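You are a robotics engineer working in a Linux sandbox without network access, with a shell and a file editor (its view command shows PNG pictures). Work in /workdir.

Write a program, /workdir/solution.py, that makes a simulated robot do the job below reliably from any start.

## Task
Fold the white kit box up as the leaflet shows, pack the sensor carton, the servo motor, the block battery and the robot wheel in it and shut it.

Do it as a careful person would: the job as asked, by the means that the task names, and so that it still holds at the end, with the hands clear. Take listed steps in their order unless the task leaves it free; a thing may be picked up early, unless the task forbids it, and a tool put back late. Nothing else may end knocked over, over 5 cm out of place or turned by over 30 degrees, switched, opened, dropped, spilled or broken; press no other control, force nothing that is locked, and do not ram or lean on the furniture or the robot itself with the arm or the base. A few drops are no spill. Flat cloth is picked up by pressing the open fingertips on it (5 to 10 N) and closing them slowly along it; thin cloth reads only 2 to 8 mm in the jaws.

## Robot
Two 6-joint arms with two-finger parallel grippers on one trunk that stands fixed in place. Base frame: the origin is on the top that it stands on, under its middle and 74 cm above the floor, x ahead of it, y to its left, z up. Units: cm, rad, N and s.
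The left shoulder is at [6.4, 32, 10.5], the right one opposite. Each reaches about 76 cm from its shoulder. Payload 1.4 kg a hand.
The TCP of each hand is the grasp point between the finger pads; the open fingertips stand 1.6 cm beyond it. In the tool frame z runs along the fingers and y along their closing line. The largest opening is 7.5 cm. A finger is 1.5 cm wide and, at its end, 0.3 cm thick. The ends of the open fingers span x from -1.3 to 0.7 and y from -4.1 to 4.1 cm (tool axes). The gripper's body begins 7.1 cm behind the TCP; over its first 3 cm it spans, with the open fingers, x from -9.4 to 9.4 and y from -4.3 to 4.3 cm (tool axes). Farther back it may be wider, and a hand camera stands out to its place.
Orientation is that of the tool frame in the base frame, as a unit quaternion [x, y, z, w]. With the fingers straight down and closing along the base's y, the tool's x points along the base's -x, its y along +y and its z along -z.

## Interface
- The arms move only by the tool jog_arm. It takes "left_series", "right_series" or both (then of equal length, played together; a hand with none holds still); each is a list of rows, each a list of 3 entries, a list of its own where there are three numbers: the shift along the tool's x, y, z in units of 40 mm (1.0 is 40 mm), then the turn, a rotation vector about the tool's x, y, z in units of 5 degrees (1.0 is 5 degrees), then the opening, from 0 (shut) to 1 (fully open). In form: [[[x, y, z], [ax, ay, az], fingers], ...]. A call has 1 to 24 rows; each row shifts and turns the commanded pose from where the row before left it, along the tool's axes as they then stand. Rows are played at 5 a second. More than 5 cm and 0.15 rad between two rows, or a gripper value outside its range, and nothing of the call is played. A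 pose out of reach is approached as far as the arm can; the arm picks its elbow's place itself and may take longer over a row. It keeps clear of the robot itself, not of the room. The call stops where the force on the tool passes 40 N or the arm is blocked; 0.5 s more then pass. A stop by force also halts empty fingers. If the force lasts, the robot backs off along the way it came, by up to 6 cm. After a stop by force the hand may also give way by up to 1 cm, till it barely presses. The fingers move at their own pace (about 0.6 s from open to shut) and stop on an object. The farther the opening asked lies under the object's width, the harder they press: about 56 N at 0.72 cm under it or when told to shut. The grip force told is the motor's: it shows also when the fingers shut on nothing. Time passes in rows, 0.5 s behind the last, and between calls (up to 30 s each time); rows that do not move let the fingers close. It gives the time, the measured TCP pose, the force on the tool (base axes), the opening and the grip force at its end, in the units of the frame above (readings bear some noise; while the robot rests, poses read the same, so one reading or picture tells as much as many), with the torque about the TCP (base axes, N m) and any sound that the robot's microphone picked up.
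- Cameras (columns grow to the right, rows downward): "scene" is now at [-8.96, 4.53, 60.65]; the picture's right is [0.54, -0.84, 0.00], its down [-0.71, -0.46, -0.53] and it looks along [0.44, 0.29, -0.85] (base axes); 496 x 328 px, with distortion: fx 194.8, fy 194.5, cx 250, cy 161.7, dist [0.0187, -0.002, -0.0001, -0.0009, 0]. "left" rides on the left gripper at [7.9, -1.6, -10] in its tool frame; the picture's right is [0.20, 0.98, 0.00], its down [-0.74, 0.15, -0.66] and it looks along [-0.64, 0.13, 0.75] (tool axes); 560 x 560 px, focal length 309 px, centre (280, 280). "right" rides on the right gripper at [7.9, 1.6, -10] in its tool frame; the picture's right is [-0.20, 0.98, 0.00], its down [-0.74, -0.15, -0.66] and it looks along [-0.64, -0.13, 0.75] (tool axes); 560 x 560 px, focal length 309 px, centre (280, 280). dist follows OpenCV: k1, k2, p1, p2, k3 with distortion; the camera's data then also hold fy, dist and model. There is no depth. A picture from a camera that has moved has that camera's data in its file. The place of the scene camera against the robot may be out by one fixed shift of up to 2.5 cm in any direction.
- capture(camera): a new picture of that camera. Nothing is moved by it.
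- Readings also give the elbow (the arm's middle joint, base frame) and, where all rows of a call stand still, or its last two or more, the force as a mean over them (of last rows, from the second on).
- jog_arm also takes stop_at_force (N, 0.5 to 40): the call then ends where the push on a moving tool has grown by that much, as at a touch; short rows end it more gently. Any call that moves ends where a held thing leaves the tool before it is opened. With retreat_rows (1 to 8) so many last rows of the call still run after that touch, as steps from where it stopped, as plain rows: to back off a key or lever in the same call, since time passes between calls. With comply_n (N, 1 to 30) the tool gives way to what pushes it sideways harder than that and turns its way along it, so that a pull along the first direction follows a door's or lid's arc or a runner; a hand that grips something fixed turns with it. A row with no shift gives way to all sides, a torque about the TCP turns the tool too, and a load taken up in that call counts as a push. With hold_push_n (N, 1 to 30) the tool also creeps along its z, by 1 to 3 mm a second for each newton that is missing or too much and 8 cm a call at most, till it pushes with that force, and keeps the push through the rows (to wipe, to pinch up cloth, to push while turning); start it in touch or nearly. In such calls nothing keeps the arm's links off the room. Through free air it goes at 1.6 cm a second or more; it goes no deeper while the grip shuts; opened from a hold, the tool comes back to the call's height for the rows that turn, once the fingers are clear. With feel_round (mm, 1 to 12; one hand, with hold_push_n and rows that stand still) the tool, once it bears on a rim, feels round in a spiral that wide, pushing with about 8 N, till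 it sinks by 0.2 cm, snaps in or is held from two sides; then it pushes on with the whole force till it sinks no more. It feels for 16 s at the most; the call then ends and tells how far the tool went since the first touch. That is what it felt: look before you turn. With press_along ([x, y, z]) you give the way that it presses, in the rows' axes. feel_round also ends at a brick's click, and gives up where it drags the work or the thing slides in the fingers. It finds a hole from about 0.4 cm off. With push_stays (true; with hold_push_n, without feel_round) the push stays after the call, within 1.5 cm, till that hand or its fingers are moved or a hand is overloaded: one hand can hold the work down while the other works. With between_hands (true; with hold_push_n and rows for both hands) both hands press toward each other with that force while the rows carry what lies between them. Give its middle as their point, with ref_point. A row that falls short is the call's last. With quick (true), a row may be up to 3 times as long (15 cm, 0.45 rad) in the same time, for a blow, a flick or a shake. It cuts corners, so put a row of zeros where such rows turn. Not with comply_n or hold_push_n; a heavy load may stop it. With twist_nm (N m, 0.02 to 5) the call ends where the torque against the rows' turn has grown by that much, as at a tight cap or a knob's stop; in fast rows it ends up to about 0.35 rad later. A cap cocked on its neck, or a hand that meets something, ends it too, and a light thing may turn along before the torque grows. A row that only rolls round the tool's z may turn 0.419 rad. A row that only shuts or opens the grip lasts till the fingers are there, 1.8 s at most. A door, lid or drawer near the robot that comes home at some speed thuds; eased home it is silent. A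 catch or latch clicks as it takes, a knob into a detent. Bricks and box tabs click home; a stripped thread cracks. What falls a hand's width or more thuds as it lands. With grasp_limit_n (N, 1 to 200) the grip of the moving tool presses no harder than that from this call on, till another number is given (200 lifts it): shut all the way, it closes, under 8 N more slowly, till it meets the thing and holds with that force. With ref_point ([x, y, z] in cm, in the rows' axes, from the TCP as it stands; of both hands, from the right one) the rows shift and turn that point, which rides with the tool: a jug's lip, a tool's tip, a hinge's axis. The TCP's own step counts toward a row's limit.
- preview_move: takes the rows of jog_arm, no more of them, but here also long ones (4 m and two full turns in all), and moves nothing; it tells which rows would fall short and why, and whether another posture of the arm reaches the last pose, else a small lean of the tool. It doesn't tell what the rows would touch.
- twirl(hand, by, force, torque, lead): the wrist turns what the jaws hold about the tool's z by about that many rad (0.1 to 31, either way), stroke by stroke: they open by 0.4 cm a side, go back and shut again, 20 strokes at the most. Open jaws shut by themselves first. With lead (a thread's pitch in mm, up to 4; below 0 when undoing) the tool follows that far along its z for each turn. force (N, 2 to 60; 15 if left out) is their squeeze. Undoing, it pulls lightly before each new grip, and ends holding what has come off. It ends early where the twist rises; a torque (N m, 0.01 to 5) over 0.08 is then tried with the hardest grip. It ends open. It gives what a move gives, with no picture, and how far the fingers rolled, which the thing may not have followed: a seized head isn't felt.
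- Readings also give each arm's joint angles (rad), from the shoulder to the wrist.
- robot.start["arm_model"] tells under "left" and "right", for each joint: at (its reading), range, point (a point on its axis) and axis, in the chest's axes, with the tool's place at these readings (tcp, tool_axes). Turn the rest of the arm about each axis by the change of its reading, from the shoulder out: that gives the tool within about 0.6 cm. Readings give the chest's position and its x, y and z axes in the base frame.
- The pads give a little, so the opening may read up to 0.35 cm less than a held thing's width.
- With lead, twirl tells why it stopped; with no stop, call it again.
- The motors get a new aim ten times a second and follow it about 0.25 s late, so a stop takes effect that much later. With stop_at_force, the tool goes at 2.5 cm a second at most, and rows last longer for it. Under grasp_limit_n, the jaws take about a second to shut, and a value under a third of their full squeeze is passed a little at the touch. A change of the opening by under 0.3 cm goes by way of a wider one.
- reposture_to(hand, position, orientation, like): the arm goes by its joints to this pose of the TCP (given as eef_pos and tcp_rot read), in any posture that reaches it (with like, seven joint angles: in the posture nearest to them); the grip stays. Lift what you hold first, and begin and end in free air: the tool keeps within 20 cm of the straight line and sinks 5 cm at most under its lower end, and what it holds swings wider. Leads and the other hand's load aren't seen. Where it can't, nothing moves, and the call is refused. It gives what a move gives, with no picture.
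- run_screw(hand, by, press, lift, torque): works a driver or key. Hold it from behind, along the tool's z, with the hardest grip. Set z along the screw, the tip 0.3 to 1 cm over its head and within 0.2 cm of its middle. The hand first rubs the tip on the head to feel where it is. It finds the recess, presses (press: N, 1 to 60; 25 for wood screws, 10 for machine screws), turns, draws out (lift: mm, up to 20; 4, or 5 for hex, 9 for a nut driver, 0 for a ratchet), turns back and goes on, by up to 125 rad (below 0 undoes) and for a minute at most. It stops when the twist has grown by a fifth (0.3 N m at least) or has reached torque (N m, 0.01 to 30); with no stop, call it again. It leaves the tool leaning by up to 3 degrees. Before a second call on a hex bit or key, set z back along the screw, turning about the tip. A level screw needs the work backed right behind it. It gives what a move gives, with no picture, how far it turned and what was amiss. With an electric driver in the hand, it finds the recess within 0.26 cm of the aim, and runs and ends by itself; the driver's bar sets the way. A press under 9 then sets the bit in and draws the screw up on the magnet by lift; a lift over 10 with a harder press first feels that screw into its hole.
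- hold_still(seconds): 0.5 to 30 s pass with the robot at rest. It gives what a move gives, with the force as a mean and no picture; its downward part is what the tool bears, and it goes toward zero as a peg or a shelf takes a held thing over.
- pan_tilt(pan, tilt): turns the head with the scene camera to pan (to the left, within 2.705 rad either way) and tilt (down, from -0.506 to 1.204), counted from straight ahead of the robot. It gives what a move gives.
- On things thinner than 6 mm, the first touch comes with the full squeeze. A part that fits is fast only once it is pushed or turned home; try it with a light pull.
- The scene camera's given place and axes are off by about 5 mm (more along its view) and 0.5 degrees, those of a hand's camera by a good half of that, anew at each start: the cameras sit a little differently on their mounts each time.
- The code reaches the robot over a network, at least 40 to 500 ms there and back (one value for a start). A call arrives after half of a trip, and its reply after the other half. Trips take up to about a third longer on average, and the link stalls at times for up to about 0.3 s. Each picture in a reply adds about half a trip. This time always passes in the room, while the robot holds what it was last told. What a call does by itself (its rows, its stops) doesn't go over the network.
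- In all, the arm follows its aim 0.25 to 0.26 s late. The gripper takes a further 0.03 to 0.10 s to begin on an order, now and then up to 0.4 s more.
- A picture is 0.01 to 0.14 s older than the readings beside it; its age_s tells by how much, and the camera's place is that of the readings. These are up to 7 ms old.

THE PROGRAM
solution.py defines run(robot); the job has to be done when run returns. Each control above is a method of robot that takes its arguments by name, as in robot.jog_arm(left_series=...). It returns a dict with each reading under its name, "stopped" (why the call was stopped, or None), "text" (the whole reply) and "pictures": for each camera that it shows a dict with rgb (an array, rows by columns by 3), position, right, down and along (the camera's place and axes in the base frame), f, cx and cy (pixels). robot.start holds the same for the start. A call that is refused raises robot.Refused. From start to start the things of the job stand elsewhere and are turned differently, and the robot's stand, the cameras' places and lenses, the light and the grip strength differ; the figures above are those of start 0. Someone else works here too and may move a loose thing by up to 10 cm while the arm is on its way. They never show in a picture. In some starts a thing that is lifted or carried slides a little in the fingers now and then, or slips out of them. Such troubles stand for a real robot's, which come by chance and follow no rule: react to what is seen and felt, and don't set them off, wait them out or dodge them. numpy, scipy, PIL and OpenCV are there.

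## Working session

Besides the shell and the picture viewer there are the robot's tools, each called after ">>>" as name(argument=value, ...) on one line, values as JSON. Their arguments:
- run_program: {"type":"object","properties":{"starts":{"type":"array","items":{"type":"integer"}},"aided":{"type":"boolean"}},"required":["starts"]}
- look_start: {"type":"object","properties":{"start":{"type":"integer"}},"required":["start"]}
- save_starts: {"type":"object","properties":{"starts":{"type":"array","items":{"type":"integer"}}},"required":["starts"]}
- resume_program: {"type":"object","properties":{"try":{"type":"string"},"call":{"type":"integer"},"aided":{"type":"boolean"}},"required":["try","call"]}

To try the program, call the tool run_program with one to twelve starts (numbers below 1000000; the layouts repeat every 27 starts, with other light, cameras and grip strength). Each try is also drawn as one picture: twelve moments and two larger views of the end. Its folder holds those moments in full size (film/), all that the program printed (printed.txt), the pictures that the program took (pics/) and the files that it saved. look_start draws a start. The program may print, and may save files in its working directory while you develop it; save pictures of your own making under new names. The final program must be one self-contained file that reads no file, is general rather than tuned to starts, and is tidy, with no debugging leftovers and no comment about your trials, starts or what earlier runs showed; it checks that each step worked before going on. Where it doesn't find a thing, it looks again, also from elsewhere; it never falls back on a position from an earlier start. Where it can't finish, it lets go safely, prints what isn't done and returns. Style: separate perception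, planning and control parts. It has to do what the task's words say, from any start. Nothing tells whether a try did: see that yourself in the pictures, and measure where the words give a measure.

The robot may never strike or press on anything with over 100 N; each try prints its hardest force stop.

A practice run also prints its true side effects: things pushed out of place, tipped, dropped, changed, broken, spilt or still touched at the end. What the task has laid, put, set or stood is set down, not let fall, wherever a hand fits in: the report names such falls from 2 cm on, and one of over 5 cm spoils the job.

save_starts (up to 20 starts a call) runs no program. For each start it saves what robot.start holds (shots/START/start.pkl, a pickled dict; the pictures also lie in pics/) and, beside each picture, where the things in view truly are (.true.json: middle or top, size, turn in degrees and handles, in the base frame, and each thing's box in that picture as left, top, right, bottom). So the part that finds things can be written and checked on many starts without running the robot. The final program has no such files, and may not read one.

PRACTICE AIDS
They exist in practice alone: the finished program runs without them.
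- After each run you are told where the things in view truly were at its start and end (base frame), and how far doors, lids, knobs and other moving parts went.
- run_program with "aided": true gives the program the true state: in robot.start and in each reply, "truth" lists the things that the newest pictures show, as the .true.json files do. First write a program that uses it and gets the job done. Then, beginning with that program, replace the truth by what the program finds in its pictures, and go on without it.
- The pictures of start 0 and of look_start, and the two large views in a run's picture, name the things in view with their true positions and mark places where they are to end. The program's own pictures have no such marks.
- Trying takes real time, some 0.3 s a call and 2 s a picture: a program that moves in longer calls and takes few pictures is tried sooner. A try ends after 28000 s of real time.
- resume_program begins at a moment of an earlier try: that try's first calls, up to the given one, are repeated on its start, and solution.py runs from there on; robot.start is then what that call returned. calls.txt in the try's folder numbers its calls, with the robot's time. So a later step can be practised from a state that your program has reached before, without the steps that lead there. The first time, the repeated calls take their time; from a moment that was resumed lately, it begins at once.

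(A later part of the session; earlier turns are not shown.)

```bash
cd /workdir; G=xxx T=70 ./last.sh | head -42; cat runs/016_start6/calls.txt | sed -n '27,42p' | cut -c1-150
```

```text
20:18:21
runs/016_start6
ready   t57 [1.5 r 1 0]  box [25.6, -11.7, 0.2] 101.0 t0
down    t58 [-0.   9.5  0.1] F[ -0.  -0. -12.] w7.48 
touch   t59 [0.1 9.5 0.2] F[  0.  -1. -12.] w7.11  box [25.6, -11.5, 0.2] 102.0 t0
lifted  t67 [0.1 8.9 1.4] F[  0.   1. -16.] w6.12 S+=5
left    t69 [-0.1  9.2  6.7] F[ 0. -1.  2.] w7.49  box [25.7, -11.6, 0.2] 101.0 t0
ready   t75 [1.5 r 1 0] 
down    t76 [-0.1  9.5  0.1] F[ -0.  -0. -13.] w7.48 
touch   t77 [0.  9.4 0.1] F[  0.  -1. -12.] w7.12  box [25.7, -11.5, 0.2] 102.0 t0
lifted  t85 [0.  9.2 1.3] F[  0.   1. -15.] w6.57 S+=32 box [25.7, -11.5, 0.2] 101.0 t0
left    t87 [0.1 9.5 6.5] F[ 1. -1.  3.] w7.50 S+=11 box [25.7, -11.6, 0.2] 101.0 t0
ready   t99 [1.5 l -1 0] 
down    t101 [-0.2  9.9 -0. ] F[  1.   0. -12.] w7.49 
touch   t102 [-0.3 10.1 -0.1] F[  1.  -0. -13.] w6.84  box [25.7, -11.5, 0.2] 101.0 t0
lifted  t106 [-0.4  9.6  0.8] F[  0.   3. -18.] w6.05 S+=12
left    t108 [-0.1  9.4  6.7] F[-1. -0.  1.] w7.49 
ready   t118 [1.5 r -1 0] 
down    t120 [ 0.1 -9.6  0.2] F[ -0.   0. -15.] w7.47 
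touch   t121 [ 0.1 -9.7  0.1] F[ -0.   1. -15.] w6.83 
lifted  t124 [ 0.1 -9.4  1.4] F[  0.  -2. -17.] w6.08  box [25.7, -11.8, 0.2] 101.0 t0
left    t126 [-0.1 -9.4  7.1] F[0. 1. 3.] w7.29  box [25.7, -11.7, 0.2] 101.0 t0
ready   t131 [1.5 r -1 0] 
down    t133 [ 0.2 -9.7  0.2] F[ -0.   0. -16.] w7.26 
touch   t134 [ 0.2 -9.9  0.1] F[ -0.   2. -15.] w6.79  box [25.7, -11.8, 0.2] 101.0 t0
lifted  t137 [ 0.2 -9.3  1.4] F[  0.  -2. -16.] w6.01  box [25.8, -11.9, 0.2] 101.0 t0
left    t139 [-0.2 -9.7  7. ] F[0. 1. 3.] w7.52  box [25.7, -11.8, 0.2] 101.0 t0
ready   t142 [1.5 r -1 0] 
down    t144 [-0.  -9.8  0.2] F[ -0.   1. -15.] w7.46 
touch   t145 [-0.1 -9.9  0.1] F[ -0.   2. -15.] w6.86 
lifted  t149 [-0.1 -9.5  1.4] F[  0.  -1. -17.] w6.13  box [25.8, -12.1, 0.2] 101.0 t0
left    t151 [-0.1 -9.4  6.7] F[0. 1. 5.] w7.48  box [25.7, -12.0, 0.2] 101.0 t0
ready   t171 [2.7 l [1. 0.] [ 0. 28.]] hold [0. 0.] lean 15 
bent    t175 [-0.4  5.4  2.6] F[-1. -6. -8.] w0.00 S+=138 fe+=-6 be+=-6 box [25.7, -12.0, 0.1] 101.0 t0
left    t177 [-1.  10.8  6.5] F[1. 4. 6.] w0.00 S+=70 fe+=-1 be+=-1 box [25.7, -12.0, 0.2] 101.0 t0
ready   t201 [2.8 r [ 1. -0.] [  0. -28.]] hold [-4.  0.] lean 0 
  ! right hand out of reach, approached as far as the arm can row 13 (row 13: the arm would meet the other arm; short by 0.3 cm and 0.0 rad)
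Traceback (most recent call last):
27 55.0 s jog_arm
28 55.0 s capture
29 56.8 s jog_arm
30 58.2 s jog_arm
31 59.4 s jog_arm
32 67.0 s jog_arm
33 68.9 s jog_arm
34 69.0 s capture
35 70.7 s jog_arm
36 70.7 s capture
37 72.5 s jog_arm
38 73.2 s jog_arm
39 74.0 s jog_arm
40 74.8 s jog_arm
41 76.2 s jog_arm
42 77.3 s jog_arm
```

```bash
cd /workdir; python3 - <<'E'
s=open('/workdir/src/c_shapes.py').read()
i=s.index('        wide, touch, tight ='); j=s.index('def side_path')
s=s[:i]+'''        wide, tight = min(spans[0] + 0.45, FULL_OPENING), spans[-1] - 0.7
        ready, seated = self.stop(flat, wide), flat - 0.012
        free = self.stop(tilts[-1], FULL_OPENING)
        return [[ready.shifted(6 * Z), ready.shifted(0.6 * Z)],
                through([ready.shifted(0.6 * Z), ready, self.stop(seated, wide, 20, 0.25)]),
                [self.stop(seated, spans[0], 20, 0.25, tight)] * 2,
                [self.stop(tilt, span, 20, 0, tight) for tilt, span in zip(tilts[1:], spans[1:])],
                [self.stop(tilts[-1], spans[-1] + more, press) for more, press in ((0.4, 18), (0.7, 14), (0.9, 9), (0.9, 4))] +
                [free.shifted(0.3 * Z), free.shifted(4 * Z)]]


'''+s[j:]
open('/workdir/src/c_shapes.py','w').write(s)
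s=open('/workdir/src/e_job.py').read()
s=s.replace("self.follow(hand, touch, 10)","self.follow(hand, touch, 18)").replace("self.follow(hand, lift)","self.follow(hand, lift, 12)")
open('/workdir/src/e_job.py','w').write(s)
s=open('/workdir/src/c_zplanner.py').read()
s=s.replace("""        return safety, centres, radii

    def ways""","""        return safety, np.stack([centres, arm_balls(hand, aim, opening)[0]]), radii

    def ways""")
s=s.replace("(centres[a:b], radii)","(np.vstack(centres[:, a:b:2]), radii)").replace("ok = np.flatnonzero(safety > 0.3)\n","ok, centres = np.flatnonzero(safety > 0.3), centres[0]\n")
s=s.replace("centres[::2, TIP_BALLS:-4].reshape(-1, 3), np.tile(radii[TIP_BALLS:-4], len(centres[::2]))","centres[:, BLADE_BALLS:-4].reshape(-1, 3), np.tile(radii[BLADE_BALLS:-4], len(centres))")
s=s.replace("value + np.minimum(gap - self.ENOUGH, 0)","value + np.minimum(gap / 2 - self.ENOUGH, 0)")
open('/workdir/src/c_zplanner.py','w').write(s)
s=open('/workdir/dev/harness.py').read()
s=s.replace("""        A = dict(self.true_angles());""","""        if tag in ('down', 'touch', 'lifted'): out += '%s %s g%.0f ' % (self.tip(hand, 1), self.tip(hand, -1), self.arms.reading[hand + '_gripper_force'])
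        A = dict(self.true_angles());""")
open('/workdir/dev/harness.py','w').write(s)
E
cat > exp/p2.py <<'E'
SIM=dict(box=(25.6,-11.7,101))
def main(d):
    d.SHOW=('bent',)
    for s in (1,-1):
        for i in range(2):
            if d.angles['side',s]<9: d.lift_edge(('side',s),(0,8.15*s),s*Y,4.69,2.25)
    d.mark('lifted')
    if min(d.angles['side',1],d.angles['side',-1])<9: return
    for s in (1,-1): d.raise_side(s)
    d.mark('sides')
    for k in ('front ear','back ear'):
        for s in (1,-1): d.turn_ear((k,s)); d.mark(SHORT[k,s])
E
./mk.sh exp/p2.py; python3 tools/resume.py 015 cal; timeout 40 python3 -u mim/go.py exp/p2.py | head -12
```

```text
try 015_start6 call 26
--- {} None
ready   t6 [1.5 r 1 0] 
down    t8 [-0.   9.6  0.2] F[ -0.   1. -20.] w7.37 [-0.05 13.27  0.01] [-0.05  5.91  0.34] g2 
touch   t9 [-0.   9.7  0.2] F[  1.   0. -19.] w6.60 [-0.01 13.04  0.02] [-0.02  6.44  0.3 ] g18  box [ 0.   0.2 -0. ] [-0. -0.  0.]
lifted  t10 [0.1 9.3 1.5] F[  1.   1. -16.] w6.04 [ 0.07 12.12  2.64] [0.08 6.52 0.38] g8 S+=32
left    t12 [-0.   9.8  6.1] F[-0. -1.  0.] w7.50 S+=16
ready   t15 [1.5 r -1 0] 
down    t17 [-0.1 -9.7  0.2] F[ -0.  -1. -24.] w7.36 [-0.14 -5.98  0.33] [ -0.15 -13.33   0.01] g3 
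touch   t18 [-0.1 -9.7  0.2] F[ -0.  -0. -24.] w6.55 [-0.12 -6.46  0.29] [ -0.12 -13.     0.02] g18  box [ 0.  -0.2 -0. ] [ 0.  0. -0.]
lifted  t19 [-0.1 -9.4  1.5] F[  0.  -2. -17.] w6.01 [-0.07 -6.6   0.38] [ -0.06 -12.15   2.67] g6 S-=33
left    t21 [ 0.3 -9.6  5.9] F[-0.  1.  1.] w7.50 S-=17
ready   t32 [2.7 l [1. 0.] [ 0. 28.]] hold [0. 0.] lean 15 Traceback (most recent call last):
  File "/tmp/mimsrc.py", line 1150, in sweep
    self.note('bent', hand)
    ~~~~~~~~~^^^^^^^^^^^^^^
  File "/tmp/mimsrc.py", line 1250, in note
    print(out)
    ~~~~~^^^^^
BrokenPipeError: [Errno 32] Broken pipe
```

>>> resume_program(try="015_start6", call=26, aided=true)

```text
start 6: the program crashed; ended at 151 s after 48 calls; force stops 0; side effects: kit box is still touched; kit box left side is still touched; picture: runs/017_start6/film.png
truly, at the start (base frame, cm): white kit box middle [25.6, -11.7, 0.2], turned 101.0 degrees; sensor carton middle [29.9, 18.9, 1.3], turned -109.0 degrees; white kit box inside top [25.5, -11.7, 0.3], turned 101.0 degrees; servo motor middle [21.8, 22.3, 1.4], turned -118.0 degrees; block battery middle [25.2, 30.4, 1.3], turned -107.0 degrees; robot wheel middle [33.1, 27.1, 1.3], turned -113.0 degrees; white kit box left front ear middle [36.8, -20.2, 0.2], turned to -0.0 degrees (shut 90.0, open 0.0); kit tray middle [27.5, 24.6, 0.6], turned -113.0 degrees; white kit box left side middle [27.7, -22.0, 0.2], turned to -0.0 degrees (shut 90.0, open 0.0); white kit box front wall middle [34.5, -9.9, 0.2], turned to -0.0 degrees (shut 90.0, open 0.0); white kit box wall top middle [37.1, -9.4, 0.2], turned to -0.0 degrees (shut 90.0, open 0.0); white kit box inner wall middle [39.7, -8.9, 0.2], turned to 0.0 degrees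 (shut 90.0, open 0.0); white kit box left back ear middle [18.9, -23.8, 0.2], turned to 0.0 degrees (shut 90.0, open 0.0); white kit box back wall middle [16.8, -13.5, 0.2], turned to -0.0 degrees (shut 90.0, open 0.0); white kit box right front ear middle [32.6, 0.4, 0.2], turned to -0.0 degrees (shut 90.0, open 0.0); white kit box left lid wing middle [10.1, -24.5, 0.2], turned to 0.0 degrees (shut 90.0, open 0.0)
truly, at the end (base frame, cm): white kit box middle [25.8, -12.3, 0.1], turned 101.0 degrees; sensor carton middle [29.9, 18.9, 1.3], turned -109.0 degrees; white kit box inside top [25.7, -12.3, 0.3], turned 101.0 degrees; block battery middle [25.2, 30.4, 1.3], turned -107.0 degrees; robot wheel middle [33.1, 27.1, 1.3], turned -113.0 degrees; white kit box left side middle [27.4, -20.2, 2.5], turned to 92.7 degrees (shut 90.0, open 0.0); white kit box back wall middle [17.0, -14.1, 0.2], turned to 0.1 degrees (shut 90.0, open 0.0); white kit box left back ear middle [18.6, -21.9, 2.5], turned to 0.3 degrees (shut 90.0, open 0.0); white kit box right side middle [24.1, -3.5, 2.4], turned to 70.0 degrees (shut 90.0, open 0.0); white kit box right back ear middle [15.3, -5.2, 2.3], turned to -0.7 degrees (shut 90.0, open 0.0); white kit box front wall middle [34.7, -10.5, 0.2], turned to 0.1 degrees (shut 90.0, open 0.0); white kit box lid middle [8.6, -15.7, 0.2], turned to -0.1 degrees (shut 90.0, open 0.0); white kit box wall top middle [37.3, -10.0, 0.2], turned to -0.0 degrees (shut 90.0, open 0.0); white kit box right front ear middle [33.1, -1.7, 2.4], turned to -0.7 degrees (shut 90.0, open 0.0); white kit box right lid wing middle [6.5, -6.5, 0.2], turned to 0.0 degrees (shut 90.0, open 0.0); white kit box left lid wing middle [10.2, -25.1, 0.2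], turned to 0.0 degrees (shut 90.0, open 0.0)
truly, parts that move: white kit box left front ear turns from 90 (shut) to 0 (open) degrees: -0 at the start, -0 to 0.2 on the way, 0.2 at the end; white kit box left side turns from 90 (shut) to 0 (open) degrees: -0 at the start, -0 to 92.7 on the way, 92.7 at the end; white kit box front wall turns from 90 (shut) to 0 (open) degrees: -0 at the start, -0 to 0.1 on the way, 0.1 at the end; white kit box wall top turns from 90 (shut) to 0 (open) degrees: -0 at the start, -0 to -0 on the way, -0 at the end; white kit box inner wall turns from 90 (shut) to 0 (open) degrees: 0 at the start, 0 to 0 on the way, -0 at the end; white kit box left back ear turns from 90 (shut) to 0 (open) degrees: 0 at the start, 0 to 0.3 on the way, 0.3 at the end; white kit box back wall turns from 90 (shut) to 0 (open) degrees: -0 at the start, -0 to 0.1 on the way, 0.1 at the end; white kit box right front ear turns from 90 (shut) to 0 (open) degrees: -0 at the start, -5.9 to -0 on the way, -0.7 at the end
-0.04 -6.67  0.25] [ -0.06 -12.11   2.52] g0  box [25.8, -11.9, 0.2] 101.0 t0
left    t74 [ 0.2 -9.6  5.6] F[0. 2. 4.] w7.51 
ready   t79 [1.5 r -1 0] 
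down    t81 [ 0.1 -9.8  0. ] F[ -0.  -1. -23.] w7.44 [ 0.11 -6.12  0.16] [  0.08 -13.56  -0.07] g0 
touch   t82 [ 0.2 -9.9  0.1] F[ -0.   0. -23.] w6.41 [ 0.25 -6.7   0.16] [  0.22 -13.11  -0.  ] g7  box [25.8, -12.3, 0.2] 101.0 t0
lifted  t84 [ 0.2 -9.3  1.4] F[  0.  -1. -16.] w6.02 [ 0.23 -6.51  0.26] [  0.21 -12.11   2.47] g7 S-=33
left    t86 [ 0.1 -9.6  5.6] F[0. 2. 3.] w7.31 S-=11
ready   t114 [2.7 l [1. 0.] [ 0. 28.]] hold [0. 0.] lean 15 
bent    t118 [-0.4  5.3  2.6] F[-1. -5. -8.] w0.00 S+=138 fe+=-6 be+=-6 box [25.8, -12.3, 0.1] 101.0 t0
left    t120 [-0.8 10.5  6.8] F[0. 2. 3.] w0.00 S+=70 fe+=-1 be+=-1 box [25.8, -12.3, 0.2] 101.0 t0
ready   t148 [2.7 r [ 1. -0.] [  0. -28.]] hold [-4.  0.] lean 0 
  ! right hand out of reach, approached as far as the arm can row 11 (row 11: the arm would meet the other arm; short by 0.3 cm and 0.0 rad)
Traceback (most recent call last):
  File "solution.py", line 1267, in run
    try: main(Dev(rec))
         ~~~~^^^^^^^^^^
  File "solution.py", line 1288, in main
    for s in (1,-1): d.raise_side(s)
                     ~~~~~~~~~~~~^^^
  File "solution.py", line 1161, in raise_side
    self.sweep(('side', s), lambda *option: side_path(self.angles, s, *option), options, 145, 78,
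    ~~~~~~~~~~^^^^^^^^^^^^^^^^^^^^^^^^^^^^^^^^^^^^^^^^^^^^^^^^^^^^^^^^^^^^^^^^^^^^^^^^^^^^^^^^^^^
  File "solution.py", line 1149, in sweep
    self.follow(hand, arc)
    ~~~~~~~~~~~^^^^^^^^^^^
  File "solution.py", line 1064, in follow
    self.arms.follow({hand: self.on_box(stops)}, grip_limit)
    ~~~~~~~~~~~~~~~~^^^^^^^^^^^^^^^^^^^^^^^^^^^^^^^^^^^^^^^^
  File "solution.py", line 948, in follow
    self.play({hand: self.aims_for(hand, stops) for hand, stops in paths.items()}, grip_limit)
    ~~~~~~~~~^^^^^^^^^^^^^^^^^^^^^^^^^^^^^^^^^^^^^^^^^^^^^^^^^^^^^^^^^^^^^^^^^^^^^^^^^^^^^^^^^
  File "solution.py", line 998, in play
    raise Blocked(trouble)
<run_path>.Blocked: right hand out of reach, approached as far as the arm can
```

```bash
cd /workdir; G=xxx T=70 ./last.sh | head -16; python3 - <<'E'
import pickle
exec(open('tools/src.py').read())
np.set_printoptions(precision=2,suppress=True)
L=pickle.load(open('runs/017_start6/log.pkl','rb')); r=L[-1][2]
B={h:arm_balls(h,np.delete(r[h+'_joint angles'],2),r[h+'_gripper_width']) for h in HANDS}
D=np.linalg.norm(B['left'][0][:,None]-B['right'][0],axis=-1)-B['left'][1][:,None]-B['right'][1]
for k in np.argsort(D.ravel())[:4]: i,j=np.unravel_index(k,D.shape); print(i,j,D[i,j],B['left'][0][i],B['right'][0][j])
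print(r['text'][:1200])
E
```

```text
20:23:58
runs/017_start6
ready   t57 [1.5 r 1 0]  box [25.6, -11.7, 0.2] 101.0 t0
down    t58 [-0.1  9.6  0.1] F[ -0.   1. -20.] w7.48 [-0.07 13.34 -0.1 ] [-0.06  5.87  0.26] g0 
touch   t59 [0.1 9.5 0.1] F[  0.   1. -19.] w7.17 [ 0.1  13.07 -0.08] [0.08 5.91 0.26] g11  box [25.6, -11.6, 0.2] 102.0 t0
lifted  t61 [0.1 8.9 1.5] F[  0.   2. -17.] w6.67 [ 0.09 12.06  2.75] [0.09 5.84 0.33] g11 S+=38
left    t63 [-0.3  9.3  5.6] F[ 0. -1.  1.] w7.38 S+=13 box [25.7, -11.6, 0.2] 101.0 t0
ready   t67 [1.5 r -1 0] 
down    t69 [-0.1 -9.8  0.1] F[ -0.  -1. -23.] w7.32 [-0.04 -6.18  0.24] [ -0.07 -13.5    0.01] g0 
touch   t70 [-0.1 -9.9  0.1] F[ -0.   0. -23.] w6.46 [-0.06 -6.66  0.17] [ -0.06 -13.11   0.02] g6  box [25.7, -11.9, 0.2] 101.0 t0
lifted  t72 [-0.1 -9.4  1.4] F[  0.  -1. -17.] w5.89 [-0.04 -6.67  0.25] [ -0.06 -12.11   2.52] g0  box [25.8, -11.9, 0.2] 101.0 t0
left    t74 [ 0.2 -9.6  5.6] F[0. 2. 4.] w7.51 
ready   t79 [1.5 r -1 0] 
down    t81 [ 0.1 -9.8  0. ] F[ -0.  -1. -23.] w7.44 [ 0.11 -6.12  0.16] [  0.08 -13.56  -0.07] g0 
touch   t82 [ 0.2 -9.9  0.1] F[ -0.   0. -23.] w6.41 [ 0.25 -6.7   0.16] [  0.22 -13.11  -0.  ] g7  box [25.8, -12.3, 0.2] 101.0 t0
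lifted  t84 [ 0.2 -9.3  1.4] F[  0.  -1. -16.] w6.02 [ 0.23 -6.51  0.26] [  0.21 -12.11   2.47] g7 S-=33
24 30 5.587424384040162 [ 19.68 -17.14  11.23] [ 19.81 -26.26  15.3 ]
22 30 5.7156137877435995 [ 16.5  -17.53  11.4 ] [ 19.81 -26.26  15.3 ]
26 30 6.062133239321623 [ 16.3  -14.54  14.42] [ 19.81 -26.26  15.3 ]
30 23 6.1724501327587316 [ 28.65 -11.47  12.75] [ 31.72 -21.58  13.24]
time: 150.6
left_eef_pos: [20.16, -14.75, 2.56]
left_tcp_rot: [0.997, 0.063, -0.025, 0.031]
left_ft_force: [-1.8, 2.3, 16.1]
left_wrist_torque: [0.11, 0.02, 0.0]
left_gripper_width: 0.0
left_gripper_force: 46.4
left_joint angles: [1.337, 0.75, 0.0, 1.18, 1.157, 1.511, -1.679]
left_elbow: [10.44, 10.33, 29.45]
right_eef_pos: [26.79, -21.28, 4.68]
right_tcp_rot: [-0.096, 0.967, 0.231, -0.045]
right_ft_force: [3.6, -4.6, 1.0]
right_wrist_torque: [-0.1, 0.02, 0.05]
right_gripper_width: 0.01
right_gripper_force: 46.0
right_joint angles: [0.087, 0.115, 0.0, 2.107, 1.025, 1.108, -0.136]
right_elbow: [11.21, -29.76, 36.77]
right hand out of reach, approached as far as the arm can: row 11 (row 11: the arm would meet the other arm; short by 0.3 cm and 0.0 rad)
right joints allow a turn about the tool's z of: [0.0, -1.571]
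chest position: [0.0, -0.0, 10.5]
chest axes: [[1.0, 0.0, 0.0001], [0.0, 1.0, -0.0001], [-0.0001, 0.0001, 1.0]]
head pan, tilt: [0.201, 1.059]
```

```bash
cd /workdir; ls runs/017_start6/film; python3 - <<'E'
import cv2
im=cv2.imread('runs/017_start6/film.png'); cv2.imwrite('view/a.png',im[600:])
E
```

```text
00_50s.png
01_57s.png
02_63s.png
03_76s.png
04_81s.png
05_86s.png
06_105s.png
07_112s.png
08_118s.png
09_139s.png
10_146s.png
11_151s.png
```

View /workdir/view/a.png

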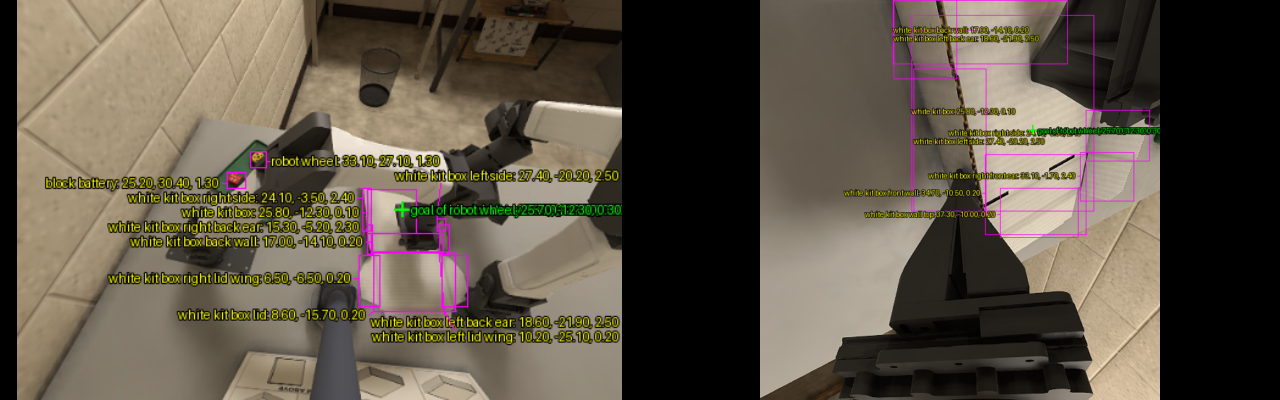

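```bash
cd /workdir; python3 - <<'E'
import pickle
exec(open('tools/src.py').read())
np.set_printoptions(precision=2,suppress=True)
for run,row in (('016',13),('017',11)):
    L=pickle.load(open(f'runs/{run}_start6/log.pkl','rb')); r0=L[0][2]
    st=pickle.loads(pickle.load(open('runs/015_start6/states.pkl','rb'))['cal'][1])
    cmd={h:forward(h,st['arms']['aim'][h]) for h in HANDS}; hist=[]
    for n,k,o in L[1:]:
        if n!='jog_arm': continue
        hist=[]
        for h in HANDS:
            for a,b,g in k.get(h+'_series',[]):
                p,R=cmd[h]; cmd[h]=(p+R@np.array(a)*4,R@from_rotvec(np.radians(5)*np.array(b))); hist.append(dict(cmd))
    act=arm_balls('left',np.delete(L[-1][2]['left_joint angles'],2),0.)
    for i in range(row-3,row+1):
        B={h:arm_balls(h,inverse(h,*hist[i][h])[0],0.) for h in HANDS}
        D=np.linalg.norm(B['left'][0][:,None]-B['right'][0],axis=-1)-B['left'][1][:,None]-B['right'][1]
        a,b=np.unravel_index(D.argmin(),D.shape); print(run,i+1,'cmd-cmd',round(D.min(),1),a,b,'act-cmd',Room.mutual_clearance(act,B['right']).round(1),hist[i]['left'][0],hist[i]['right'][0])
E
cat exp/probe.py | head -40
```

```text
016 11 cmd-cmd 5.5 24 0 act-cmd 5.6 [ 18.56 -12.55  -3.02] [ 26.3  -20.02   5.44]
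016 12 cmd-cmd 5.1 24 0 act-cmd 5.1 [ 18.56 -12.55  -3.02] [ 26.08 -19.54   5.28]
016 13 cmd-cmd 4.9 27 30 act-cmd 4.6 [ 18.56 -12.55  -3.02] [ 26.03 -19.1    5.1 ]
016 14 cmd-cmd 4.4 27 30 act-cmd 4.0 [ 18.56 -12.55  -3.02] [ 26.01 -18.7    4.82]
017 9 cmd-cmd 5.6 24 0 act-cmd 5.7 [ 18.69 -12.77  -3.09] [ 26.47 -20.53   5.49]
017 10 cmd-cmd 5.2 24 0 act-cmd 5.2 [ 18.69 -12.77  -3.09] [ 26.22 -20.02   5.32]
017 11 cmd-cmd 5.0 24 0 act-cmd 4.7 [ 18.69 -12.77  -3.09] [ 26.17 -19.54   5.16]
017 12 cmd-cmd 4.6 27 30 act-cmd 4.1 [ 18.69 -12.77  -3.09] [ 26.14 -19.11   4.89]
def main(d):
    rng=np.random.default_rng(0); A=d.arms; out=[]
    def rows(h,q):
        p,R=forward(h,A.aim[h]); p2,R2=forward(h,q)
        return [[((p2-p)@R/4).tolist(),(to_rotvec(R.T@R2)/np.radians(5)).tolist(),1.0]]
    room=Room(d.E); q=rng.uniform([-1,-.9,.9,-.3,.5,-1.9],[2.2,1.2,2.9,1.5,2.6,1.9],(60000,6))
    C={}
    for h in HANDS:
        c,r=arm_balls(h,q,7.5); p,R=forward(h,q); ok=(c[...,2]-r).min(-1)>0; ok&=(R[:,2,2]<-.5)&(p[:,2]<14)&(p[:,0]>0)
        C[h]=(q[ok],c[ok],r,room.fixed_clearance(h,c[ok],r,0),(np.linalg.norm(c[ok][...,:2],axis=-1)-r).min(-1))
    n=0
    Q,c,r,fc,mc=C['right']
    for i in np.where((mc>1)&(mc<9))[0][:70]:
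        t=d.robot.preview_move(right_series=rows('right',Q[i]))['text']; out.append(('mast',Q[i],None,t))
    for i in np.where((mc>12)&(forward('right',Q)[0][:,1]<-12)&(np.linalg.norm(forward('right',Q)[0][:,:2]-[6,-30],axis=1)<17))[0][:50]:
        t=d.robot.preview_move(right_series=rows('right',Q[i]))['text']; out.append(('self',Q[i],None,t))
    QL,cL,_,fL,mL=C['left']
    while n<130:
        i,j=rng.integers(len(Q)),rng.integers(len(QL))
        if mc[i]<12 or mL[j]<12 or fc[i]<0 or fL[j]<0 or abs(c[i,0,1])>12: continue
        g=room.mutual_clearance((c[i],r),(cL[j],r))
        if -3<g<5: n+=1; out.append(('both',Q[i],QL[j],d.robot.preview_move(right_series=rows('right',Q[i]),left_series=rows('left',QL[j]))['text']))
    pickle.dump(out,open('probe.pkl','wb'))
    for k in (0,1,2,75,125,126,127): print(out[k][3][:400])
```

```bash
cd /workdir; cat > exp/probe.py <<'E'
def main(d):
    rng=np.random.default_rng(0); A=d.arms; out=[]
    def row(a,b,g): return [((b[0]-a[0])@a[1]/4).tolist(),(to_rotvec(a[1].T@b[1])/np.radians(5)).tolist(),g]
    def pose(): return hanging(level(rng.uniform(0,360)),level(rng.uniform(0,360))*rng.uniform(0,40))
    for h in HANDS: d.park(h)
    while len(out)<260:
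        pl=np.array([rng.uniform(14,34),rng.uniform(-18,18),rng.uniform(1,6)]); Rl=pose(); Rr=pose(); way=level(rng.uniform(-170,-10)); z=rng.uniform(1,7)
        ql,m=inverse('left',pl,Rl)
        if m<.1: continue
        P=pl*[1,1,0]+z*Z+way*np.arange(30,0,-.5)[:,None]; qr,m=inverse('right',P,np.tile(Rr,(len(P),1,1))); w=7.5*(len(out)%2)
        bl=arm_balls('left',ql,w); br=arm_balls('right',qr,np.full(len(P),w)); g=Room.mutual_clearance(br,bl)
        if g[0]<9 or g.min()>-1: continue
        i=np.argmax(g<8.5); sl=slice(i,i+23)
        if m[sl].min()<.1 or len(P[sl])<23 or g[sl].min()>0 or d.room.fixed_clearance('right',br[0][sl],br[1],12).min()<2 or d.room.fixed_clearance('left',*bl,12)<2: continue
        poses=[forward('right',A.aim['right'])]+[(p,Rr) for p in P[sl]]
        t=d.robot.preview_move(right_series=[row(a,b,w/7.5) for a,b in zip(poses,poses[1:])],left_series=[row(forward('left',A.aim['left']),(pl,Rl),w/7.5)]+[[[0,0,0],[0,0,0],w/7.5]]*22)['text']
        out.append((ql,qr[sl],w,g[sl],t))
    pickle.dump(out,open('probe.pkl','wb'))
    for k in (0,1): print(out[k][4][:300])
E
./mk.sh exp/probe.py
```

```text
(no output)
```

>>> run_program(starts=[6], aided=true)

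```text
start 6: the program ran to its end; ended at 41 s after 262 calls; force stops 0; side effects: none; picture: runs/018_start6/film.png
truly, at the start (base frame, cm): white kit box middle [25.6, -11.7, 0.2], turned 101.0 degrees; sensor carton middle [29.9, 18.9, 1.3], turned -109.0 degrees; white kit box inside top [25.5, -11.7, 0.3], turned 101.0 degrees; servo motor middle [21.8, 22.3, 1.4], turned -118.0 degrees; block battery middle [25.2, 30.4, 1.3], turned -107.0 degrees; robot wheel middle [33.1, 27.1, 1.3], turned -113.0 degrees; white kit box left front ear middle [36.8, -20.2, 0.2], turned to -0.0 degrees (shut 90.0, open 0.0); kit tray middle [27.5, 24.6, 0.6], turned -113.0 degrees; white kit box left side middle [27.7, -22.0, 0.2], turned to -0.0 degrees (shut 90.0, open 0.0); white kit box front wall middle [34.5, -9.9, 0.2], turned to -0.0 degrees (shut 90.0, open 0.0); white kit box wall top middle [37.1, -9.4, 0.2], turned to -0.0 degrees (shut 90.0, open 0.0); white kit box inner wall middle [39.7, -8.9, 0.2], turned to 0.0 degrees (shut 90.0, open 0.0); white kit box left back ear middle [18.9, -23.8, 0.2], turned to 0.0 degrees (shut 90.0, open 0.0); white kit box back wall middle [16.8, -13.5, 0.2], turned to -0.0 degrees (shut 90.0, open 0.0); white kit box right front ear middle [32.6, 0.4, 0.2], turned to -0.0 degrees (shut 90.0, open 0.0); white kit box left lid wing middle [10.1, -24.5, 0.2], turned to 0.0 degrees (shut 90.0, open 0.0)
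truly, at the end (base frame, cm): white kit box middle [25.6, -11.7, 0.2], turned 101.0 degrees; sensor carton middle [29.9, 18.9, 1.3], turned -109.0 degrees; white kit box inside top [25.5, -11.7, 0.3], turned 101.0 degrees; servo motor middle [21.8, 22.3, 1.4], turned -118.0 degrees; block battery middle [25.2, 30.4, 1.3], turned -107.0 degrees; robot wheel middle [33.1, 27.1, 1.3], turned -113.0 degrees; kit tray middle [27.5, 24.6, 0.6], turned -113.0 degrees; white kit box left front ear middle [36.8, -20.2, 0.2], turned to -0.0 degrees (shut 90.0, open 0.0); white kit box left side middle [27.7, -22.0, 0.2], turned to -0.0 degrees (shut 90.0, open 0.0); white kit box left back ear middle [18.9, -23.8, 0.2], turned to 0.0 degrees (shut 90.0, open 0.0); white kit box front wall middle [34.5, -9.9, 0.2], turned to -0.0 degrees (shut 90.0, open 0.0); white kit box wall top middle [37.1, -9.4, 0.2], turned to -0.0 degrees (shut 90.0, open 0.0); white kit box inner wall middle [39.7, -8.9, 0.2], turned to 0.0 degrees (shut 90.0, open 0.0); white kit box left lid wing middle [10.1, -24.5, 0.2], turned to 0.0 degrees (shut 90.0, open 0.0); white kit box back wall middle [16.8, -13.5, 0.2], turned to -0.0 degrees (shut 90.0, open 0.0); white kit box right front ear middle [32.6, 0.4, 0.2], turned to -0.0 degrees (shut 90.0, open 0.0)
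truly, parts that move: white kit box left front ear turns from 90 (shut) to 0 (open) degrees: -0 at the start, -0 to -0 on the way, -0 at the end; white kit box left side turns from 90 (shut) to 0 (open) degrees: -0 at the start, -0 to -0 on the way, -0 at the end; white kit box front wall turns from 90 (shut) to 0 (open) degrees: -0 at the start, -0 to -0 on the way, -0 at the end; white kit box wall top turns from 90 (shut) to 0 (open) degrees: -0 at the start, -0 to -0 on the way, -0 at the end; white kit box inner wall turns from 90 (shut) to 0 (open) degrees: 0 at the start, 0 to 0 on the way, 0 at the end; white kit box left back ear turns from 90 (shut) to 0 (open) degrees: 0 at the start, 0 to 0 on the way, 0 at the end; white kit box back wall turns from 90 (shut) to 0 (open) degrees: -0 at the start, -0 to -0 on the way, -0 at the end; white kit box right front ear turns from 90 (shut) to 0 (open) degrees: -0 at the start, -0 to -0 on the way, -0 at the end
every row is in reach
right hand would fall short: row 8, 9, 10, 11, 12, 13, 14, 15, 16, 17, 18, 19, 20, 21, 22, 23 (row 8: the arm would meet the other arm; short by 0.3 cm and 0.0 rad; another posture of the arm reaches the last pose)
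```

```bash
cd /workdir; cat > tools/keep.py <<'E'
import pickle,re,glob
exec(open('/workdir/tools/src.py').read())
np.set_printoptions(precision=1,suppress=True,linewidth=160)
O=pickle.load(open('/workdir/runs/018_start6/probe.pkl','rb')); D=[]
for ql,qr,w,g,t in O:
    m=re.search(r'right hand would fall short: row (\d+).*?meet the other arm',t)
    if m and 'left hand would' not in t: k=int(m[1])-1; D.append((ql,qr,w,g,k))
    elif t.startswith('every'): D.append((ql,qr,w,g,23))
if __name__=='__main__':
    print(len(D),sum(d[4]==0 for d in D),sum(d[4]==23 for d in D))
    for w in (0,7.5):
        G=np.array([d[3][min(d[4],22)] for d in D if d[2]==w]); print(w,np.percentile(G,[0,5,25,50,75,90,95,100]))
    from collections import defaultdict; S=defaultdict(list)
    for ql,qr,w,g,k in D:
        if 0<k<23:
            a,b=arm_balls('left',ql,w),arm_balls('right',qr[k],w); M=np.linalg.norm(a[0][:,None]-b[0],axis=-1)-a[1][:,None]-b[1]; i,j=np.unravel_index(M.argmin(),M.shape)
            nm=lambda i:'fing' if i<20 else 'rail' if i<26 else 'motor' if i<29 else 'cam' if i<31 else 'arm'
            S[tuple(sorted((nm(i),nm(j))))].append(M.min())
    for k,v in S.items(): print(k,len(v),np.percentile(v,[0,25,50,75,100]))
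E
python3 tools/keep.py
```

```text
244 0 121
0 [-2.7 -2.3 -1.2 -0.2  2.   3.8  5.4  7.9]
7.5 [-2.6 -2.1 -1.3 -0.7  0.4  3.   4.5  5.6]
('cam', 'motor') 15 [-1.6  0.5  1.   3.1  5.1]
('fing', 'fing') 22 [-2.3 -0.9 -0.1  0.7  4.6]
('fing', 'rail') 30 [-1.7 -0.1  0.8  2.   4.6]
('motor', 'rail') 6 [2.  3.9 5.3 5.8 7. ]
('rail', 'rail') 29 [-0.6  1.2  2.5  3.3  7.9]
('cam', 'rail') 8 [-0.1  0.5  2.4  3.7  4.9]
('arm', 'rail') 1 [6.6 6.6 6.6 6.6 6.6]
('fing', 'motor') 4 [-1.6 -0.1  0.8  1.4  2.1]
('cam', 'fing') 2 [-0.7 -0.3  0.1  0.6  1. ]
('arm', 'arm') 3 [0.2 2.3 4.4 5.  5.6]
('cam', 'cam') 3 [-0.4  0.5  1.3  1.3  1.4]
```

```bash
cd /workdir; cat > /tmp/f.py <<'E'
import sys; sys.path.insert(0,'/workdir/tools')
from keep import *
from scipy.optimize import least_squares
PL=[forward('left',d[0]) for d in D]; PR=[forward('right',d[1][min(d[4],22)]) for d in D]; hit=np.array([d[4]<23 for d in D])
pl,Rl=map(np.array,zip(*PL)); pr,Rr=map(np.array,zip(*PR))
def gap(x):
    b=x.reshape(-1,4); a=pl[:,None]+np.einsum('nij,kj->nki',Rl,b[:,:3]*[1,-1,1]); c=pr[:,None]+np.einsum('nij,kj->nki',Rr,b[:,:3])
    return (np.linalg.norm(a[:,:,None]-c[:,None],axis=-1)-b[:,3,None]-b[:,3]).min((1,2))
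def res(x): g=gap(x); return np.where(hit,g,np.minimum(g,0))
rng=np.random.default_rng(0)
for K,x0 in ((3,[0,0,-2,3, -2,0,-10,6, -3,0,-17,5]),(5,[0,0,-1,2, -1,0,-6,4, -3,0,-11,5, -4,0,-17,5, 8,1.6,-10,2])):
    best=min((least_squares(res,np.array(x0,float)+rng.normal(0,1.5,len(x0)),loss='soft_l1',f_scale=.4) for _ in range(25)),key=lambda r:r.cost)
    print(best.cost,best.x.reshape(-1,4),np.percentile(gap(best.x)[hit],[0,5,25,50,75,95,100]),np.percentile(gap(best.x)[~hit],[0,5,25]))
E
python3 /tmp/f.py
```

```text
53.27323783564066 [[ 11.4   1.8  -8.2  -0.2]
 [ -7.2 -21.  -20.7   0.3]
 [ -4.7   0.1 -16.    6.8]] [-3.5 -2.3 -0.6  0.2  1.1  2.9  8.9] [-4.9 -1.4  0.4]
42.45099631512185 [[  0.5  -0.5  -3.8   0.2]
 [  6.7  10.7  -7.9  -1.8]
 [ -4.9   0.2  -8.6   4.6]
 [ -4.7   0.2 -16.9   6.6]
 [ 15.6   1.6  -9.8  -1.8]] [-3.5 -1.8 -0.4  0.1  1.   2.5  5.5] [-4.7 -0.8  0. ]
```

```bash
cd /workdir; cat > /tmp/f.py <<'E'
import sys; sys.path.insert(0,'/workdir/tools')
from keep import *
from scipy.optimize import least_squares
hit=np.array([d[4]<23 for d in D]); W=np.array([d[2] for d in D])
CH={'left':arm_chain('left',np.array([d[0] for d in D])),'right':arm_chain('right',np.array([d[1][min(d[4],22)] for d in D]))}
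def balls(h,x):
    P,_,p,R=CH[h]; out=[]; T=lambda v:p+R@(np.array(v)*[1,-SIDE[h],1])
    for t in np.linspace(0,1,6): out.append((T(x[0:3]+t*(x[3:6]-x[0:3])),x[6]))
    for t in np.linspace(0,1,3): out.append((P[3]+t*(P[4]-P[3]),x[7]))
    for t in np.linspace(0,1,7): out.append((P[2]+t*(P[3]-P[2]),x[8]))
    out.append((T(x[9:12]),x[12])); out.append((T(x[13:16]),x[16]))
    return np.stack([o[0] for o in out],1),np.array([o[1] for o in out])
def gap(x,arg=False):
    a,b=balls('left',x),balls('right',x); M=(np.linalg.norm(a[0][:,:,None]-b[0][:,None],axis=-1)-a[1][:,None]-b[1]).reshape(len(D),-1)
    return np.array(divmod(M.argmin(1),len(a[1]))).T if arg else M.min(1)
def res(x): g=gap(x); return np.where(hit,g,np.minimum(g,0))
rng=np.random.default_rng(0); x0=np.array([-4.4,0,-16.6,-4.4,0,-8,5,6,6,8,1.6,-10,2,0,0,-1,2])
best=min((least_squares(res,x0+rng.normal(0,1.,len(x0)),loss='soft_l1',f_scale=.3) for _ in range(16)),key=lambda r:r.cost)
g=gap(best.x); print(best.cost,best.x,np.percentile(g[hit],[0,5,25,50,75,95,100]),np.percentile(g[~hit],[0,5,25]))
from collections import Counter; print(Counter(tuple(sorted(map(int,a))) for a in gap(best.x,True)[hit]).most_common(12))
E
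python3 /tmp/f.py
```

```text
38.403517351685245 [ -7.7  -2.2 -19.7  -1.5   2.6 -13.9   3.5   6.6   1.4  15.6   0.9 -10.   -2.2  13.7   9.2 -10.4  -3. ] [-4.4 -2.2 -0.3  0.1  0.9  3.3  6. ] [-7.3 -1.   0.7]
[((6, 6), 17), ((8, 8), 15), ((5, 8), 15), ((0, 8), 14), ((6, 7), 14), ((7, 8), 10), ((0, 7), 8), ((8, 16), 6), ((8, 17), 5), ((5, 6), 2), ((0, 6), 2), ((7, 7), 2)]
```

```bash
cd /workdir; cat > /tmp/f.py <<'E'
import sys; sys.path.insert(0,'/workdir/tools')
from keep import *
from scipy.optimize import least_squares
hit=np.array([d[4]<23 for d in D]); W=np.array([d[2] for d in D])
Q={'left':np.array([d[0] for d in D]),'right':np.array([d[1][min(d[4],22)] for d in D])}
F={}; B0={}
for h in HANDS:
    q=Q[h]; P,A,p,R=arm_chain(h,q); s=-SIDE[h]; link=turn(Z,s*q[:,0])@turn(Y,q[:,1]+q[:,2]+q[:,3]-np.pi/2); wr=link@turn(Z,-s*(q[:,4]-np.pi/2))
    F[h]=[(P[4],link),(P[4],wr),(p,R)]; B0[h]=arm_balls(h,q,W)
g0=Room.mutual_clearance(B0['left'],B0['right'])
def gap(x,fr):
    E={h:(np.stack([F[h][f][0]+F[h][f][1]@(b[:3]*([1,-SIDE[h],1] if f==2 else 1)) for f,b in zip(fr,x[1:].reshape(-1,4))],1),x[1:].reshape(-1,4)[:,3]) for h in HANDS}
    m=Room.mutual_clearance
    return np.min([g0,m(E['left'],E['right']),m(E['left'],B0['right']),m(B0['left'],E['right'])],0)-x[0]
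rng=np.random.default_rng(0)
for fr in ((0,),(1,),(2,),(0,2),(0,0,2),(2,2)):
    def res(x): g=gap(x,fr); return np.where(hit,g,np.minimum(g,0))
    best=min((least_squares(res,np.r_[0,np.concatenate([np.r_[rng.normal(0,4,3)+(f==2)*np.array([-4,0,-12]),5] for f in fr])],loss='soft_l1',f_scale=.3) for _ in range(10)),key=lambda r:r.cost)
    g=gap(best.x,fr); print(fr,round(best.cost,1),best.x,np.percentile(g[hit],[0,5,25,50,75,95,100]),np.percentile(g[~hit],[0,5,25]))
E
python3 /tmp/f.py
```

```text
(0,) 21.9 [-1.8  0.6 -0.   7.5  3.8] [-1.9 -1.  -0.3  0.1  0.9  2.   3. ] [-4.  -0.7  0. ]
(1,) 22.0 [-1.8  0.4  0.1  7.4  4. ] [-1.9 -1.  -0.3  0.1  0.8  2.   2.8] [-4.1 -0.7  0.1]
(2,) 46.7 [ -2.2  -4.8   0.2 -17.8   7.8] [-3.9 -2.5 -0.5  0.4  1.4  3.3  5.1] [-4.9 -1.2 -0. ]
(0, 2) 21.8 [-1.8  0.4 -0.   7.7  3.8 -3.6 -0.5 -8.4  4.8] [-1.9 -1.  -0.3  0.1  0.9  1.9  2.7] [-4.  -0.6  0. ]
(0, 0, 2) 13.1 [ -2.1  -5.9   0.    0.1   5.8   0.9  -0.1   7.2   4.1  -4.4   0.3 -16.4   4. ] [-1.6 -0.7 -0.2  0.   0.5  1.3  3.5] [-3.8 -0.5  0.3]
(2, 2) 40.7 [ -2.   -7.4   9.8 -15.5   3.   -8.8  -8.7 -16.5   3.3] [-2.3 -1.6 -0.4  0.3  1.4  3.3  7.1] [-3.3 -0.9  0. ]
```

```bash
cd /workdir; python3 - <<'E'
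s=open('/workdir/src/c_plan.py').read()
s=s.replace("    points, _, p, R = arm_chain(hand, q)\n    fingers","    points, axes, p, R = arm_chain(hand, q)\n    fingers")
s=s.replace("    links = [points[3] + t * (points[2] - points[3]) for t in np.linspace(0, 1, 6)]\n","    links = [points[4] + 7.2 * SIDE[hand] * axes[4], (points[3] + points[4]) / 2]\n    links += [points[3] + t * (points[2] - points[3]) for t in np.linspace(0, 1, 6)]\n")
s=s.replace("np.r_[balls[:, 3], [3.8] * len(links)]","np.r_[balls[:, 3], 3.8, 4.4, 4.4, [3.8] * 10]")
open('/workdir/src/c_plan.py','w').write(s)
s=open('/workdir/src/c_zplanner.py').read()
s=s.replace("value + np.minimum(gap / 2 - self.ENOUGH, 0)","value + np.minimum(gap / 1.5 - self.ENOUGH, 0)")
open('/workdir/src/c_zplanner.py','w').write(s)
s=open('/workdir/src/c_shapes.py').read()
s=s.replace("spans[-1] - 0.7","spans[-1] - 1.2")
s=s.replace("self.stop(seated, wide, 20, 0.25)]),\n                [self.stop(seated, spans[0], 20, 0.25, tight)] * 2,","self.stop(seated, wide, 20, 0.25)]),\n                [self.stop(seated, wide - 1, 20, 0.25, asked) for asked in (wide - 0.8, tight)],")
open('/workdir/src/c_shapes.py','w').write(s)
s=open('/workdir/src/e_job.py').read()
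s=s.replace("        self.note('bent', hand)\n","        self.note('bent', hand)\n        if name in getattr(self, 'LONG', ()):\n            self.arms.wait(15); self.note('held', hand)\n")
open('/workdir/src/e_job.py','w').write(s)
E
python3 tools/keep.py >/dev/null; cat > /tmp/f.py <<'E'
import sys; sys.path.insert(0,'/workdir/tools')
from keep import *
print(np.percentile([Room.mutual_clearance(arm_balls('left',d[0],d[2]),arm_balls('right',d[1][d[4]],d[2])) for d in D if d[4]<23],[0,25,50,75,95,100]))
E
python3 /tmp/f.py; sed -i "s/    d.SHOW=('bent',)/    d.LONG=[('side',-1),('front ear',-1)]/" exp/p2.py; ./mk.sh exp/p2.py; python3 tools/resume.py 015 cal
```

```text
[-3.  -1.6 -1.3 -1.   0.   1.1]
try 015_start6 call 26
```

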